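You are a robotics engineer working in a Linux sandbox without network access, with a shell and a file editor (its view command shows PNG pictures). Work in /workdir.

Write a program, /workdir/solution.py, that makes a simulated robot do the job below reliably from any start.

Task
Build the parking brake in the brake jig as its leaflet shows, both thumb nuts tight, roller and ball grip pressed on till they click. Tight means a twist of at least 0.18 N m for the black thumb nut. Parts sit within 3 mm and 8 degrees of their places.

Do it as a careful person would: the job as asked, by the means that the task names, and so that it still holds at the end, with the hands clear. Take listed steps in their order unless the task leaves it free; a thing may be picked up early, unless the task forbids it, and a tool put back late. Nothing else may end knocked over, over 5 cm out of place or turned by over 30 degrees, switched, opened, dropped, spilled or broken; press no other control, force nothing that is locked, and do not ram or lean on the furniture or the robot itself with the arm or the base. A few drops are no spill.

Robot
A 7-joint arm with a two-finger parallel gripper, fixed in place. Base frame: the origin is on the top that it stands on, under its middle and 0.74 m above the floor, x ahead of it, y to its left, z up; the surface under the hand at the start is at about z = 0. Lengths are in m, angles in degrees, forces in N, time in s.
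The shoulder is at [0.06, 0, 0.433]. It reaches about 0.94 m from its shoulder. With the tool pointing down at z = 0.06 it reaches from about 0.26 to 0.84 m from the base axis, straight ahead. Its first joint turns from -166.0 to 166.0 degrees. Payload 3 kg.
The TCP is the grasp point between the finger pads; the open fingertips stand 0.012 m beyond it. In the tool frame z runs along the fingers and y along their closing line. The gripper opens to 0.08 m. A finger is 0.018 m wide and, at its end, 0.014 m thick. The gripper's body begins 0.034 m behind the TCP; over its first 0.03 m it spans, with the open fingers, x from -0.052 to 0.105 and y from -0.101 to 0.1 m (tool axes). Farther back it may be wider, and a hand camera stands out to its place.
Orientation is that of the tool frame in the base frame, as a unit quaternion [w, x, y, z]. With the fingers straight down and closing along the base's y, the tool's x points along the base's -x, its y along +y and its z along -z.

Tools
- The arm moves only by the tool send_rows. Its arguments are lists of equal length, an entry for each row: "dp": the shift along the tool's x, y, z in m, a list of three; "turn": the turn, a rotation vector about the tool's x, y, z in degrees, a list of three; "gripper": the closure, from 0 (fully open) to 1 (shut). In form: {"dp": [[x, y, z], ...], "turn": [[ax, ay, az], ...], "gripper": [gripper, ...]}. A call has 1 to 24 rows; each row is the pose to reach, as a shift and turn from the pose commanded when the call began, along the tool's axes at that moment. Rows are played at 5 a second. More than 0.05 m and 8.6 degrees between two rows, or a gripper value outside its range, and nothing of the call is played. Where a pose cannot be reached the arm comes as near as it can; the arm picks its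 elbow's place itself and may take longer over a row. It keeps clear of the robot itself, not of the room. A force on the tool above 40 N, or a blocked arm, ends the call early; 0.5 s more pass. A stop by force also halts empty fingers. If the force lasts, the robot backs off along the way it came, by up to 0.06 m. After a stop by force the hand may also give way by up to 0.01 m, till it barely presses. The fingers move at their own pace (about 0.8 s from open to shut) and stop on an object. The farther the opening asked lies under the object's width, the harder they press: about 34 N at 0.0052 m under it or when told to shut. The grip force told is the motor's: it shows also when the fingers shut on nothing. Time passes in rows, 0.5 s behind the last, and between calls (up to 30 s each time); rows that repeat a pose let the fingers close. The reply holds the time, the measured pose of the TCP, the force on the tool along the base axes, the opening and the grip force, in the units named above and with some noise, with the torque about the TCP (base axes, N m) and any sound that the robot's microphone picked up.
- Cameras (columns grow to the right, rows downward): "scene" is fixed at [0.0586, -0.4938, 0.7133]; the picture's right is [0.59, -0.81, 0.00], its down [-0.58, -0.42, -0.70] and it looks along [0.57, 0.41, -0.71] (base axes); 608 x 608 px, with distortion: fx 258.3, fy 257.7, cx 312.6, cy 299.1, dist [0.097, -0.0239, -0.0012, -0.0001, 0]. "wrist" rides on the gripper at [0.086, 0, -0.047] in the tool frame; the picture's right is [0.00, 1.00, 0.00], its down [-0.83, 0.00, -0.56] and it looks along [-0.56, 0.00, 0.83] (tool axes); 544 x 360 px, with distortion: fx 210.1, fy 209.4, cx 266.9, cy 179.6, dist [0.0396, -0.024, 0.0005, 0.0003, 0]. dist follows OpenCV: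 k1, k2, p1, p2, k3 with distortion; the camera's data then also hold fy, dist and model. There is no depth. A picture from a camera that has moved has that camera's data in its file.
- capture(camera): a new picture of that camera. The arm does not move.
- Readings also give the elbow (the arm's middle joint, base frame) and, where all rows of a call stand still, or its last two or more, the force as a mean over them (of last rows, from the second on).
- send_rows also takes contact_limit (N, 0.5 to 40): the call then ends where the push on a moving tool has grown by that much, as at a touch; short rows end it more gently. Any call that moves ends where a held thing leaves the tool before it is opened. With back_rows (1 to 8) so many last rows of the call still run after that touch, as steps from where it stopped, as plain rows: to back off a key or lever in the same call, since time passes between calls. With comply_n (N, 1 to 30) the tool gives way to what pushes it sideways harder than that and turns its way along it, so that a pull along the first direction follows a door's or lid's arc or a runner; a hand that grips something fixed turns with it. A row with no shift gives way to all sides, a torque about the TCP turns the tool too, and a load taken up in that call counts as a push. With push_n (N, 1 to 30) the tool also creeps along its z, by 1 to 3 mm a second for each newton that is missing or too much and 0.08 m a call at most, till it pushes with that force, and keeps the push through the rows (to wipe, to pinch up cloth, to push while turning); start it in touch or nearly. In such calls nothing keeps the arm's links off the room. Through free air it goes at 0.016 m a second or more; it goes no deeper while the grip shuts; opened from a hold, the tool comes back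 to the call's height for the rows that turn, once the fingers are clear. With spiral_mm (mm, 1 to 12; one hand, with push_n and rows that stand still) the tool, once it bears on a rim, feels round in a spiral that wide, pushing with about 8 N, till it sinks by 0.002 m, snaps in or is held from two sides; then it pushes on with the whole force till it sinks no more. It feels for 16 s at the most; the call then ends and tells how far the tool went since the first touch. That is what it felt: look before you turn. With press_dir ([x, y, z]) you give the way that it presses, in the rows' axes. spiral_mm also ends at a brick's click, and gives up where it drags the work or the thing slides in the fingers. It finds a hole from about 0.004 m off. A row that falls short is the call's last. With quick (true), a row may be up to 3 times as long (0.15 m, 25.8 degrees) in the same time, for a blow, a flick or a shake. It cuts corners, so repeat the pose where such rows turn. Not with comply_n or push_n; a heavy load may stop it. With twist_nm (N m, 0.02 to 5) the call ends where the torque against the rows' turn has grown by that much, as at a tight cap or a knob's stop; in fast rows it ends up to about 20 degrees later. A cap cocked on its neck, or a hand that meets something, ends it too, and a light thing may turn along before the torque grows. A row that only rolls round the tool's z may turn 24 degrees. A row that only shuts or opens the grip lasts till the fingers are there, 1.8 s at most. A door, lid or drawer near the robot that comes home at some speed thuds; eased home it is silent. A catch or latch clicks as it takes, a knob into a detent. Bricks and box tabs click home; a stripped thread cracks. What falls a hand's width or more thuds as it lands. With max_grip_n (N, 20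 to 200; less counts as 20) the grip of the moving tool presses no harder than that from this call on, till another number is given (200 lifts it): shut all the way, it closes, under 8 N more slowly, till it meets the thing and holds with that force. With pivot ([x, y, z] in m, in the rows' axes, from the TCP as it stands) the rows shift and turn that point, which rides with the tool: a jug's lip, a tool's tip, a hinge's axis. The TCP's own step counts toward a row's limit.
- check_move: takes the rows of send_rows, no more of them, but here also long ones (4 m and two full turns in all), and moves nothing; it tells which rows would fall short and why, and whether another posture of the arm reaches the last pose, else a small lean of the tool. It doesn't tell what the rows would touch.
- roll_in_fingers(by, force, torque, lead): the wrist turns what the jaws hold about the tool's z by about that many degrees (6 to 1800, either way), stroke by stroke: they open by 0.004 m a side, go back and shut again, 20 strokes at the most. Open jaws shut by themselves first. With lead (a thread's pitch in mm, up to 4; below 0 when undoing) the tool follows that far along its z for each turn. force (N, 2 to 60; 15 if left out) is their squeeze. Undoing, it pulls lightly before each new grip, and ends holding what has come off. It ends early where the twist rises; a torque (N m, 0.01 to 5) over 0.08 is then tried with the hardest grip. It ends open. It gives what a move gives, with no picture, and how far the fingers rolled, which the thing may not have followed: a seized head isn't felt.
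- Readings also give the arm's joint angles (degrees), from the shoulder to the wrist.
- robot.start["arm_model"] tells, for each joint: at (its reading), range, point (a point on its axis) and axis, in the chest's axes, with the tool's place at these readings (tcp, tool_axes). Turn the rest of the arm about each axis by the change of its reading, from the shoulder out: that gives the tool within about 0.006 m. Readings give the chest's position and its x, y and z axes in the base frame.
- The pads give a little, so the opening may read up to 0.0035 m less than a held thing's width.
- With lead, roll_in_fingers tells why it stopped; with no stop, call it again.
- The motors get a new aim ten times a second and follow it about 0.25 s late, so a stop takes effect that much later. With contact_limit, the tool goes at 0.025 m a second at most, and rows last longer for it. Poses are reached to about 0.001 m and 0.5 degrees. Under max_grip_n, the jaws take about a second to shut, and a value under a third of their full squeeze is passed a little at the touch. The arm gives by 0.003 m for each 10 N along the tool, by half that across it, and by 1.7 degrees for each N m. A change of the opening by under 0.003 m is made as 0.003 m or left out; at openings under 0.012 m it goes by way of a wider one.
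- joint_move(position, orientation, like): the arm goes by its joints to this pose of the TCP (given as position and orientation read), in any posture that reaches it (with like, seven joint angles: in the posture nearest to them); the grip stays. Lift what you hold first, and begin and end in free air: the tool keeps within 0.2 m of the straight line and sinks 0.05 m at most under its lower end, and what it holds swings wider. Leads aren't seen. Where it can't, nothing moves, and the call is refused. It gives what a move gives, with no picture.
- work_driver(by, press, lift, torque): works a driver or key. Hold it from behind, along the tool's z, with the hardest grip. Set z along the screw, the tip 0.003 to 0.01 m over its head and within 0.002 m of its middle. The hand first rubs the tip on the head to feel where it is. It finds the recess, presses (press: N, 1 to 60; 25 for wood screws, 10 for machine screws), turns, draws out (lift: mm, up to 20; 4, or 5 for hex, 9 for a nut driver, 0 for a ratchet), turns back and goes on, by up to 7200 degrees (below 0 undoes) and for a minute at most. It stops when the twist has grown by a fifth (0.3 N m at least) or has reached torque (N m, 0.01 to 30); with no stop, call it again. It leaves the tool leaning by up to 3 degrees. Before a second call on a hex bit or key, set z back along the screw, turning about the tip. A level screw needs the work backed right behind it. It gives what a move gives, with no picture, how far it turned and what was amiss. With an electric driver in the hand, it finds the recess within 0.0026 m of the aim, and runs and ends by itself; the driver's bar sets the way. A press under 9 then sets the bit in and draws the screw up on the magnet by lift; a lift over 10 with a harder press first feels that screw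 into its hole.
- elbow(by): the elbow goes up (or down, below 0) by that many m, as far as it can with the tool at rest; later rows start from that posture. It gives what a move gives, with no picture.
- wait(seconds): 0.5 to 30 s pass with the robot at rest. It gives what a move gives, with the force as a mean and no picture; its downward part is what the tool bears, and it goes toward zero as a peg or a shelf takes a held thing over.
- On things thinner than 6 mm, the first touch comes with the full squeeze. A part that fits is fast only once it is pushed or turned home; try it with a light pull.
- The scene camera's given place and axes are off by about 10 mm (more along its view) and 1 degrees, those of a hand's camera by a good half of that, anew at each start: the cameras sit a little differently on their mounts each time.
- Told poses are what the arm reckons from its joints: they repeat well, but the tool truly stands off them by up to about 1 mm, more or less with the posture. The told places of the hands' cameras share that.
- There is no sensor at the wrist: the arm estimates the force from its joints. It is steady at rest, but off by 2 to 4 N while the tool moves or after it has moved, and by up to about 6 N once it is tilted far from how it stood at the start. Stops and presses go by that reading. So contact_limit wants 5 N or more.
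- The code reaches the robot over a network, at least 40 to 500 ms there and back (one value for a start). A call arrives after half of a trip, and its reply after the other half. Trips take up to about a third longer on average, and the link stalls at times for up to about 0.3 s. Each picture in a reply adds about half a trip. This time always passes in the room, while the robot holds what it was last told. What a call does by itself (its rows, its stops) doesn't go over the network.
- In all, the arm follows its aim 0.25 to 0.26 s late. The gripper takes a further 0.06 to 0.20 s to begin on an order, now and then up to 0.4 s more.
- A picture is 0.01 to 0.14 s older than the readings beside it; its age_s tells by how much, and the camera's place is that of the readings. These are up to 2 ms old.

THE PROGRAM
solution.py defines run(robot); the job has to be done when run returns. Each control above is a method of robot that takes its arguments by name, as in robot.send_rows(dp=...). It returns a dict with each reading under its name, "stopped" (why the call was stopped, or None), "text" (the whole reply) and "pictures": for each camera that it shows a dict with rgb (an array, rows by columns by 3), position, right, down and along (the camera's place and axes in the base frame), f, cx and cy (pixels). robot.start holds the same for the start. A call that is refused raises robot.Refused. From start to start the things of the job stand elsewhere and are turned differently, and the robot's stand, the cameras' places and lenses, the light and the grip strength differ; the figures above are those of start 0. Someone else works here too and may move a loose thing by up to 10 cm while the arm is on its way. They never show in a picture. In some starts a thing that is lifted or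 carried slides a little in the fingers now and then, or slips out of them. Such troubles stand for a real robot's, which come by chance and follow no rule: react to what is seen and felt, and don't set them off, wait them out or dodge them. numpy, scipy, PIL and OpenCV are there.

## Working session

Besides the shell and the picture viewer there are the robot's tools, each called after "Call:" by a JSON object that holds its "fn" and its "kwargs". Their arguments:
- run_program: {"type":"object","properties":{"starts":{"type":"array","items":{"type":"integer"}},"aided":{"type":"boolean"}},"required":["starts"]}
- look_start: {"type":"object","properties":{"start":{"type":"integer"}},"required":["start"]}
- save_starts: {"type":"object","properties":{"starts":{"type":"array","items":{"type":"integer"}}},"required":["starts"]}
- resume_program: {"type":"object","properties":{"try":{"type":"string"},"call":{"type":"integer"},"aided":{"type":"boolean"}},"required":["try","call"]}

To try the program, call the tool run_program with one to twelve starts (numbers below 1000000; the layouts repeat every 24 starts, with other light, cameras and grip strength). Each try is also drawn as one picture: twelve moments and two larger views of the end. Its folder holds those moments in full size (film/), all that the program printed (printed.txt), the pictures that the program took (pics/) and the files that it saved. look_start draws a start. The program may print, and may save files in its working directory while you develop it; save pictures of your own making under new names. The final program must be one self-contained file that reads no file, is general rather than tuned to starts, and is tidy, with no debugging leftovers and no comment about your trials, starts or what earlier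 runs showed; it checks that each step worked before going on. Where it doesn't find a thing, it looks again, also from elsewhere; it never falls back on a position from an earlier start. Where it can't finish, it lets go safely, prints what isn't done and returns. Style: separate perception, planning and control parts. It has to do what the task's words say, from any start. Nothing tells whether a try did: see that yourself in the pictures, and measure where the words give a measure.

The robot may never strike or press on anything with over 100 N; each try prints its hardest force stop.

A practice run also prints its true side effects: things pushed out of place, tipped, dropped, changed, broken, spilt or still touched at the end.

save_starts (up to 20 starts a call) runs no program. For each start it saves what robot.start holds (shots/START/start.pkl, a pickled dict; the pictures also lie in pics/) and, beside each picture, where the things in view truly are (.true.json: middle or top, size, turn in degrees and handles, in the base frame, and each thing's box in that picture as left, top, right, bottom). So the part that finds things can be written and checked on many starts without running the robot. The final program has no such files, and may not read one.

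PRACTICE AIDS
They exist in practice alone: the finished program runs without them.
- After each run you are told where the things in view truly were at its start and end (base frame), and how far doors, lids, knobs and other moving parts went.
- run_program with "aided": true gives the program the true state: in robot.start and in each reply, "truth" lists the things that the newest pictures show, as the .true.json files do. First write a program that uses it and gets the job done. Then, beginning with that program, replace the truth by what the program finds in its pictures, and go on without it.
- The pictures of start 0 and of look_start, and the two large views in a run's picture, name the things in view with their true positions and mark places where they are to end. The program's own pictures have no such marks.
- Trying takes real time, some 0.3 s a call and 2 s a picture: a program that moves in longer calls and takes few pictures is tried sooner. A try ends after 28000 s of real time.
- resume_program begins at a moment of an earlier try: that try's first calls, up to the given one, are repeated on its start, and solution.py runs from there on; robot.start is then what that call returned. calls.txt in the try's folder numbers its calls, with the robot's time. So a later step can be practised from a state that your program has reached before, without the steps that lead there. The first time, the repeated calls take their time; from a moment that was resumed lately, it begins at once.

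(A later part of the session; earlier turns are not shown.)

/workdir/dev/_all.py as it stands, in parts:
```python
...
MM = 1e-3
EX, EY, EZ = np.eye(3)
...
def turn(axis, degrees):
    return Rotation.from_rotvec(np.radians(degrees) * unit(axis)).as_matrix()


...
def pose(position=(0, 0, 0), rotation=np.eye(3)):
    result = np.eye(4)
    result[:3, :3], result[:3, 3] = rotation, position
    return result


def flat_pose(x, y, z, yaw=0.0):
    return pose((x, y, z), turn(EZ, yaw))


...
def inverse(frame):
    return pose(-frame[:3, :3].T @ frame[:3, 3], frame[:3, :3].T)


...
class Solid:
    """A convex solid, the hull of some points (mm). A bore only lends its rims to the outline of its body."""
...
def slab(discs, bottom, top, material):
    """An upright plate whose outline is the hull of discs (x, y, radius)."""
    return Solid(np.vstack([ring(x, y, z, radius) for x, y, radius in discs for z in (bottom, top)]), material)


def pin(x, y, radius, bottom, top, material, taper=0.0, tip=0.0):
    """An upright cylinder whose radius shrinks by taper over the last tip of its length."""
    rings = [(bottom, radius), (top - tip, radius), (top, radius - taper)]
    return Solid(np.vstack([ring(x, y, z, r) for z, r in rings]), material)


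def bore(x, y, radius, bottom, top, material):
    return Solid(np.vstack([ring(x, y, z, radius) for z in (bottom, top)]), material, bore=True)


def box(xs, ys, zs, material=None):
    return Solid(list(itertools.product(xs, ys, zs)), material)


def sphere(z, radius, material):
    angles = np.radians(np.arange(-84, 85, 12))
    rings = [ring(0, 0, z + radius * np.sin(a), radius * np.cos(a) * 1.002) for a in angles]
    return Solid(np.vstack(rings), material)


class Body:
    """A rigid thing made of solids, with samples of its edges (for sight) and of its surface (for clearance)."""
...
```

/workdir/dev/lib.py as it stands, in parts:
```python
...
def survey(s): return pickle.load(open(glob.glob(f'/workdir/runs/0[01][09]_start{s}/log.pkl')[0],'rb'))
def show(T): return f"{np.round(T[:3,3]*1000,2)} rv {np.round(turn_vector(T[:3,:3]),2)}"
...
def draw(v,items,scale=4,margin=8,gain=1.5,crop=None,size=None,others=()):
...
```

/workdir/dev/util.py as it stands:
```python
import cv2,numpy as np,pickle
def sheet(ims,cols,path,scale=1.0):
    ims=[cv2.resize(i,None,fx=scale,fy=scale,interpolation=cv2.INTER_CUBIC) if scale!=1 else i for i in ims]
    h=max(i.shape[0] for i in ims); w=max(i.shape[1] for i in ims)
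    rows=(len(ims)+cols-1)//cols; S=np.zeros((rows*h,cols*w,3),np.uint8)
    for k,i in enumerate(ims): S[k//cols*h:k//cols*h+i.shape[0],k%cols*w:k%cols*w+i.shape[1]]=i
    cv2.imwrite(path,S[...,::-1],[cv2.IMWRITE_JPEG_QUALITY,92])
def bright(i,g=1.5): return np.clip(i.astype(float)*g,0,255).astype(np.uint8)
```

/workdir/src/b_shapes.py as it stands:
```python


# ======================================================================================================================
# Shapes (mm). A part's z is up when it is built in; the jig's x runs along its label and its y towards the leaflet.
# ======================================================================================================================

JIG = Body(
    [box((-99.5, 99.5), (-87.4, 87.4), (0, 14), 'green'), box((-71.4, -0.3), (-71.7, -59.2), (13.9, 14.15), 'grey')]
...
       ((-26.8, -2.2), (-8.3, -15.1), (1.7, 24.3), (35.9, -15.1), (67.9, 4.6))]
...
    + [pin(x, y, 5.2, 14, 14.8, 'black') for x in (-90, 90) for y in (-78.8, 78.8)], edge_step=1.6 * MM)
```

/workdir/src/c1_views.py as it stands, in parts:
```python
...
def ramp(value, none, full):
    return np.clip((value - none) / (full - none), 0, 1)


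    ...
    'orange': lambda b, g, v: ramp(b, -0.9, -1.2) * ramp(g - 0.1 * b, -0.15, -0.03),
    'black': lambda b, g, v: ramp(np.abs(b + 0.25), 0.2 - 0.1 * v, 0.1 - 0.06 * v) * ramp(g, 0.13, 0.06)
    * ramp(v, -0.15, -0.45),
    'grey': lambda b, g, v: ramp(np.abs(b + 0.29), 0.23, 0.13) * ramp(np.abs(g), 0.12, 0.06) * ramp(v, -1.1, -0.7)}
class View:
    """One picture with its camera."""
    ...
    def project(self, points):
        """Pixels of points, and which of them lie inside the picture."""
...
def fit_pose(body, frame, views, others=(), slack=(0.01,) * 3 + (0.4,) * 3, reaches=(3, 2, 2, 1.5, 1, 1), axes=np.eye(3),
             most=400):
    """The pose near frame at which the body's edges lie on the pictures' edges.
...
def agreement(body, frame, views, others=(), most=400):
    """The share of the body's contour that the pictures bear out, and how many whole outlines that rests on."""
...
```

View /workdir/dev/v/a.jpg

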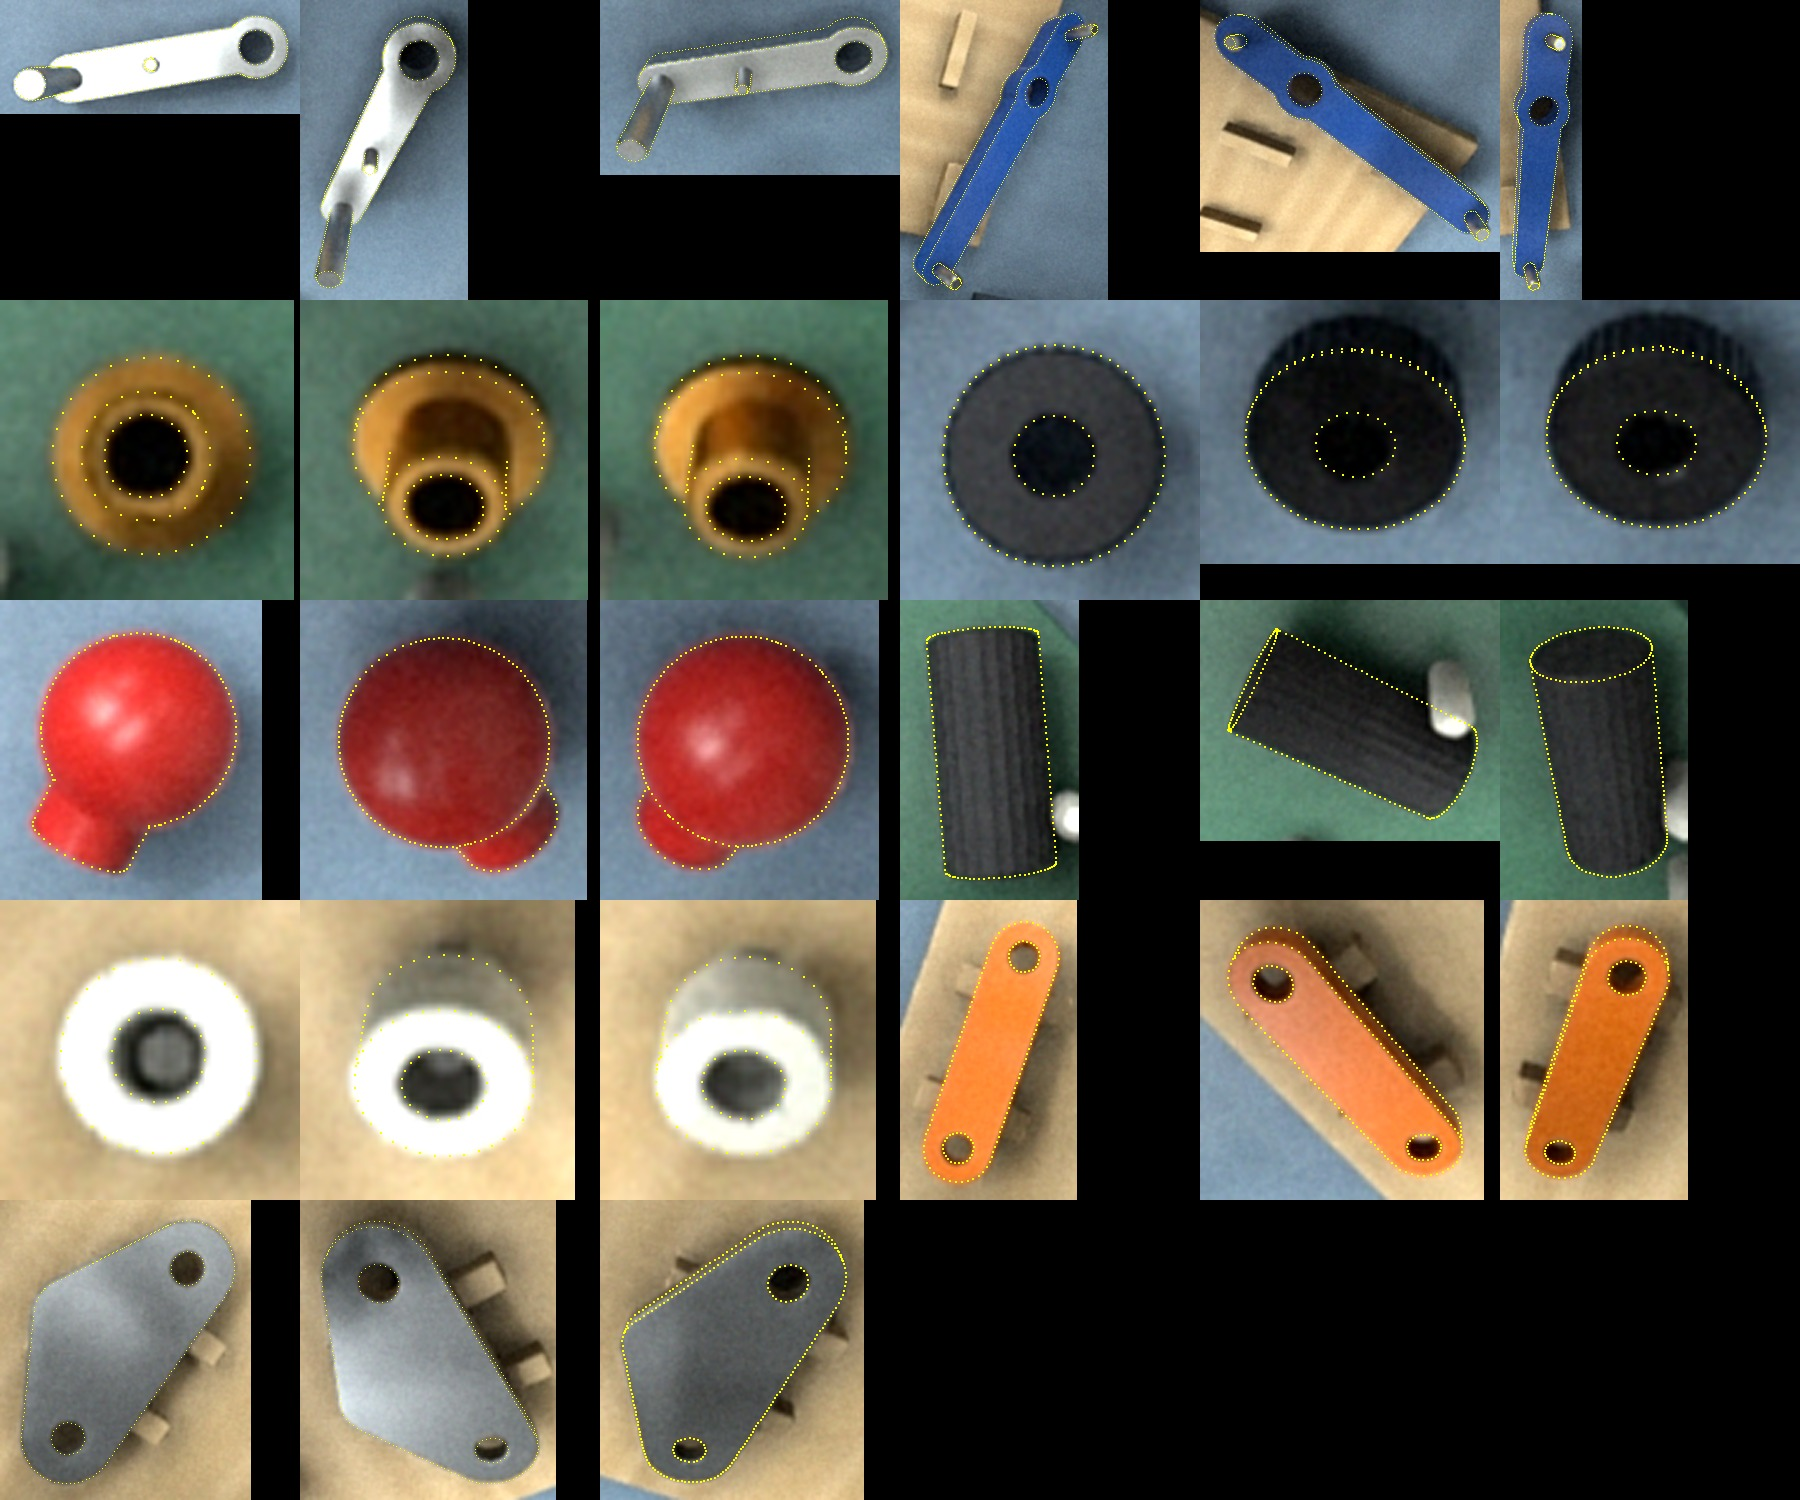

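```bash
cd /workdir && python3 - <<'E'
p='/workdir/src/b_shapes.py'; s=open(p).read()
s=s[:s.index('JIG = Body(')]+'''STUD_PITCH, LINK_PITCH = 56.6, 47.2
JIG_PLATE = box((-99.5, 99.5), (-87.4, 87.4), (0, 14), 'green')
JIG = Body(
    [JIG_PLATE, box((-71.4, -0.3), (-71.7, -59.2), (13.9, 14.15), 'grey')]
    + [pin(x, y, 4.5, 14, 23.4, 'grey', 1.3, 3) for x, y in
       ((-26.8, -2.2), (-8.3, -15.1), (1.7, 24.3), (35.9, -15.1), (67.9, 4.6))]
    + [pin(x, y, 4, 14, 34, 'grey', 1.45, 3.7) for x, y in ((-73.3, 41.2), (-55.4, 62.7), (44.5, -55), (71.8, -50.3))]
    + [pin(x, y, 8.1, 14, 25, 'grey') for x, y in ((-82.2, 67.1), (60.6, -66.4))]
    + [pin(x, y, 5.2, 14, 14.8, 'black') for x in (-90, 90) for y in (-78.8, 78.8)], edge_step=1.6 * MM)

BOARD_PLATE = box((-95, 95), (-115, 115), (0, 10), 'wood')
FIRST_BOARD = Body(
    [BOARD_PLATE] + [box((x - 4, x + 4), (y - 16, y + 16), (10, 18), 'wood') for x, y in
                     ((-64, 89), (36.5, 89), (-50, 23), (8, 23))]
    + [pin(66.5, y, r, 10, top, 'grey') for y in (-32, -87.5) for r, top in ((6, 18), (3, 23))], edge_step=3 * MM)
SECOND_BOARD = Body(
    [BOARD_PLATE] + [box((x - 4, x + 4), ys, (10, 18), 'wood') for x in (16, 43) for ys in ((-42, 13), (-104, -76))]
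    + [pin(x, y, r, 10, top, 'grey') for x, y, foot in
       ((-66, 89, 6), (-5, 89, 6), (61, 87, 6), (-68.5, 29, 9), (-69, -33, 6), (-69, -88, 6))
       for r, top in ((foot, 18), (3, 23))], edge_step=3 * MM)
LEAFLET = Body([Solid([(x, y, z) for x in (-210, 210) for y, z in ((0, 0), (0, 3), (150, 265), (193, 0))], 'grey')],
               edge_step=5 * MM, surface_step=0.02)

# The bench's fixtures and the wall, in the jig's frame, and the robot's own stand, in the base frame.
FIXTURES = Body([box((250, 668), (142, 520), (0, 104)), box((-547, -333), (158, 432), (0, 14)),
                 box((-525, -362), (180, 215), (0, 173)), box((-525, -362), (215, 410), (0, 125)),
                 box((468, 700), (-112, 132), (0, 30)), box((490, 700), (-112, 132), (0, 95)),
                 box((-900, 900), (515, 600), (0, 1500))], edge_step=0.5, surface_step=0.04)
STAND = Body([box((-140, 151), (-133, 219), (72, 104)), pin(0, 0, 130, 0, 72, None), pin(-12, 203, 35, 104, 1200, None),
              pin(60, 0, 78, 104, 250, None, 20, 90), box((-90, 60), (-95, 95), (104, 200)),
              pin(60, 0, 62, 250, 520, None)], edge_step=0.5, surface_step=0.02)

# The hand, in the tool frame. The finger is the one on the +y side, shut.
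PALM = Body([Solid([(sx * x, sy * y, z) for sx in (-1, 1) for sy in (-1, 1)
                    for x, y, z in ((19, 94, -34), (22, 102, -42), (24, 104, -78), (32, 100, -105), (32, 45, -126))], None),
             box((-52, 30), (-18, 18), (-110, -46)),
             Solid([(x, y, z) for y in (-16, 16) for x, z in
                    ((72, -66), (99, -50), (116, -72), (90, -90), (30, -110), (30, -95))], None)],
            edge_step=0.05, surface_step=9 * MM)
FINGER = Body([box((-9, 9), (0, 14.5), (-6, 12)),
               Solid([(sx * x, y, z) for sx in (-1, 1) for x, y, z in
                      ((9, 0, -6), (9, 15, -3), (10.5, 26, -24), (10.5, 26, -36), (10.5, 2, -36))], None)],
              edge_step=1.2 * MM, surface_step=4 * MM)
CAMERA = pose((0.0857, 0, -0.0477), turn(EY, -34.2) @ turn(EZ, 90))
DOWN = np.diag([-1.0, 1.0, -1.0])


def fingers(tool, gap):
    return [(FINGER, tool @ flat_pose(0, side * gap / 2, 0, 90 - 90 * side)) for side in (1, -1)]


def bores(xs, radius, top, material):
    return [bore(x, 0, radius, 0, top, material) for x in xs]


MOUNT = Body([slab([(0, 0, 14.2), (STUD_PITCH, 0, 14.2)], 0, 7.5, 'black'), box((31, 63), (0, 50.6), (0, 7.5), 'black'),
              box((31, 63), (14.3, 50.6), (7.5, 33.8), 'black')]
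             + [pin(x, 0, 3.85, 7.5, 36, 'black') for x in (0, STUD_PITCH)]
             + [pin(x, 0, 3.9, 36, 50, 'grey', 0.8, 2) for x in (0, STUD_PITCH)])
BUSH = Body([pin(0, 0, 10, 0, 3.2, 'orange'), pin(0, 0, 6.05, 3.2, 13.6, 'orange')] + bores([0], 4.1, 13.6, 'orange'))
LEVER = Body([pin(0, 0, 12, 0, 9.9, 'blue'), slab([(28.3, 0, 8.9), (-96.2, 0, 8.9)], 0, 9.9, 'blue'),
              pin(28.3, 0, 2.4, 9.9, 20.6, 'grey', 0.5, 1), pin(-96.2, 0, 3.5, 9.9, 24.4, 'grey', 0.5, 1)]
             + bores([0], 6.6, 9.9, 'blue'))
SHOE_ARM = Body([pin(0, 0, 12, 0, 9.9, 'grey'), slab([(0, 0, 9), (73, 0, 9)], 0, 9.9, 'grey'),
                 pin(40.6, 0, 2.5, 9.9, 20.6, 'grey', 0.5, 1), pin(73, 0, 4.85, 9.9, 46.3, 'grey', 0.5, 1)]
                + bores([0], 6.65, 9.9, 'grey'))
LINK = Body([slab([(0, 0, 8), (LINK_PITCH, 0, 8)], 0, 6.8, 'orange')] + bores([0, LINK_PITCH], 3.6, 6.8, 'orange'))
COLLAR = Body([pin(0, 0, 9, 0, 10.9, 'grey')] + bores([0], 4.3, 10.9, 'grey'))
COVER = Body([slab([(0, 0, 12.9), (STUD_PITCH, 0, 12.9), (STUD_PITCH / 2, -21, 8)], 0, 5.8, 'grey')]
             + bores([0, STUD_PITCH], 4.6, 5.8, 'grey'))
NUT = Body([pin(0, 0, 13, 6, 15.7, 'black'), pin(0, 0, 8, 0, 6, 'black')] + bores([0], 4.75, 15.7, 'black'))
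ROLLER = Body([pin(0, 0, 11.1, 0, 46, 'black')])
BALL = Body([sphere(21.5, 15.7, 'red'), pin(0, 0, 8.8, 0, 12, 'red')])
'''
open(p,'w').write(s)
p='/workdir/src/c1_views.py'; s=open(p).read()
s=s.replace('''    'black': lambda b, g, v: ramp(np.abs(b + 0.25), 0.2 - 0.1 * v, 0.1 - 0.06 * v) * ramp(g, 0.13, 0.06)
    * ramp(v, -0.15, -0.45),''','''    'black': lambda b, g, v: ramp(np.abs(b + 0.25) - 0.4 * ramp(v, -0.8, -1.7), 0.24, 0.13) * ramp(g, 0.13, 0.06)
    * ramp(v, -0.15, -0.45),''')
open(p,'w').write(s)
E
cd dev && cat > s8.py <<'E'
from lib import *
cal=pickle.load(open('cal.pkl','rb')); ims=[]
for s,k in ((30,3),(43,3)):
    X,J,b=cal[s]; _,L=survey(s); v=View(L[k]['pic'],b,X); tool=v.told@inverse(CAMERA)
    ims.append(draw(v,fingers(tool,.08),1.5,crop=(0,200,544,360),gain=1.3))
# leaflet
def leaf(d): return [Solid([(x,y,z) for x in (-d['w'],d['w']) for y,z in ((0,0),(0,2),(d['run'],265),(d['run']+2,264))],'grey')]
G=[]; d=dict(w=210,run=150)
for s in (26,29,30,39,32):
    X,J,b=cal[s]; _,L=survey(s); vs=[View(l['pic'],b,X) for l in L]
    for v in vs: v.hand=fingers(v.told@inverse(CAMERA),.08)
    t=[t for l in L for t in l['truth'] if t['name']=='brake leaflet'][0]; T0=flat_pose(*t['centre'][:2],0,t['yaw'])@flat_pose(0,-.0965,0)
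    T=fit_pose(LEAFLET,T0,vs,slack=(.01,.01,1e-4,1e-4,1e-4,.05),reaches=(5,4,3,2)); print(show(inverse(T0)@T),agreement(LEAFLET,T,vs))
    if s in(30,29): ims.append(draw(vs[9],[(LEAFLET,T),(FIXTURES,J)],1.5,crop=(0,0,544,360),gain=1.1))
X,J,b=cal[31]; _,L=survey(31); vs=[View(l['pic'],b,X) for l in L]
t=[t for l in L for t in l['truth'] if t['name']=='black thumb nut' and t['tilt']>60][0]; print(t); c=[]
for v in vs:
    u,ok=v.project(np.array([t['centre']])); x,y=u[0].astype(int)
    if ok[0] and min(x,y)>20 and y<340: c.append(cv2.resize(bright(v.rgb[y-17:y+17,x-17:x+17],2),(136,136),interpolation=cv2.INTER_CUBIC))
ims.append(np.hstack(c[:6]))
sheet(ims,2,'v/a.jpg')
E
OMP_NUM_THREADS=1 python3 s8.py
```

```text
[-0.33  5.1   1.11] rv [-0.    0.    0.85] (np.float64(0.35805237758401554), np.float64(3.3650660100681407))
[-1.7   3.71  1.38] rv [-0.    0.   -0.71] (np.float64(0.3882151000532675), np.float64(3.4425257373291056))
[1.25 4.13 0.86] rv [-0.    0.    0.51] (np.float64(0.3996856023791639), np.float64(3.413889798521003))
[0.23 1.98 1.09] rv [-0.    0.    0.56] (np.float64(0.40665969988447614), np.float64(3.738642485928135))
[-1.23  4.62  0.83] rv [-0.    0.    0.01] (np.float64(0.31137506380167274), np.float64(3.050382144264279))
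{'name': 'black thumb nut', 'centre': [0.328, -0.029, 0.013], 'size': [0.025, 0.025, 0.016], 'yaw': -175.0, 'tilt': 90, 'foot_top_z': [-0.005, 0.03]}
```

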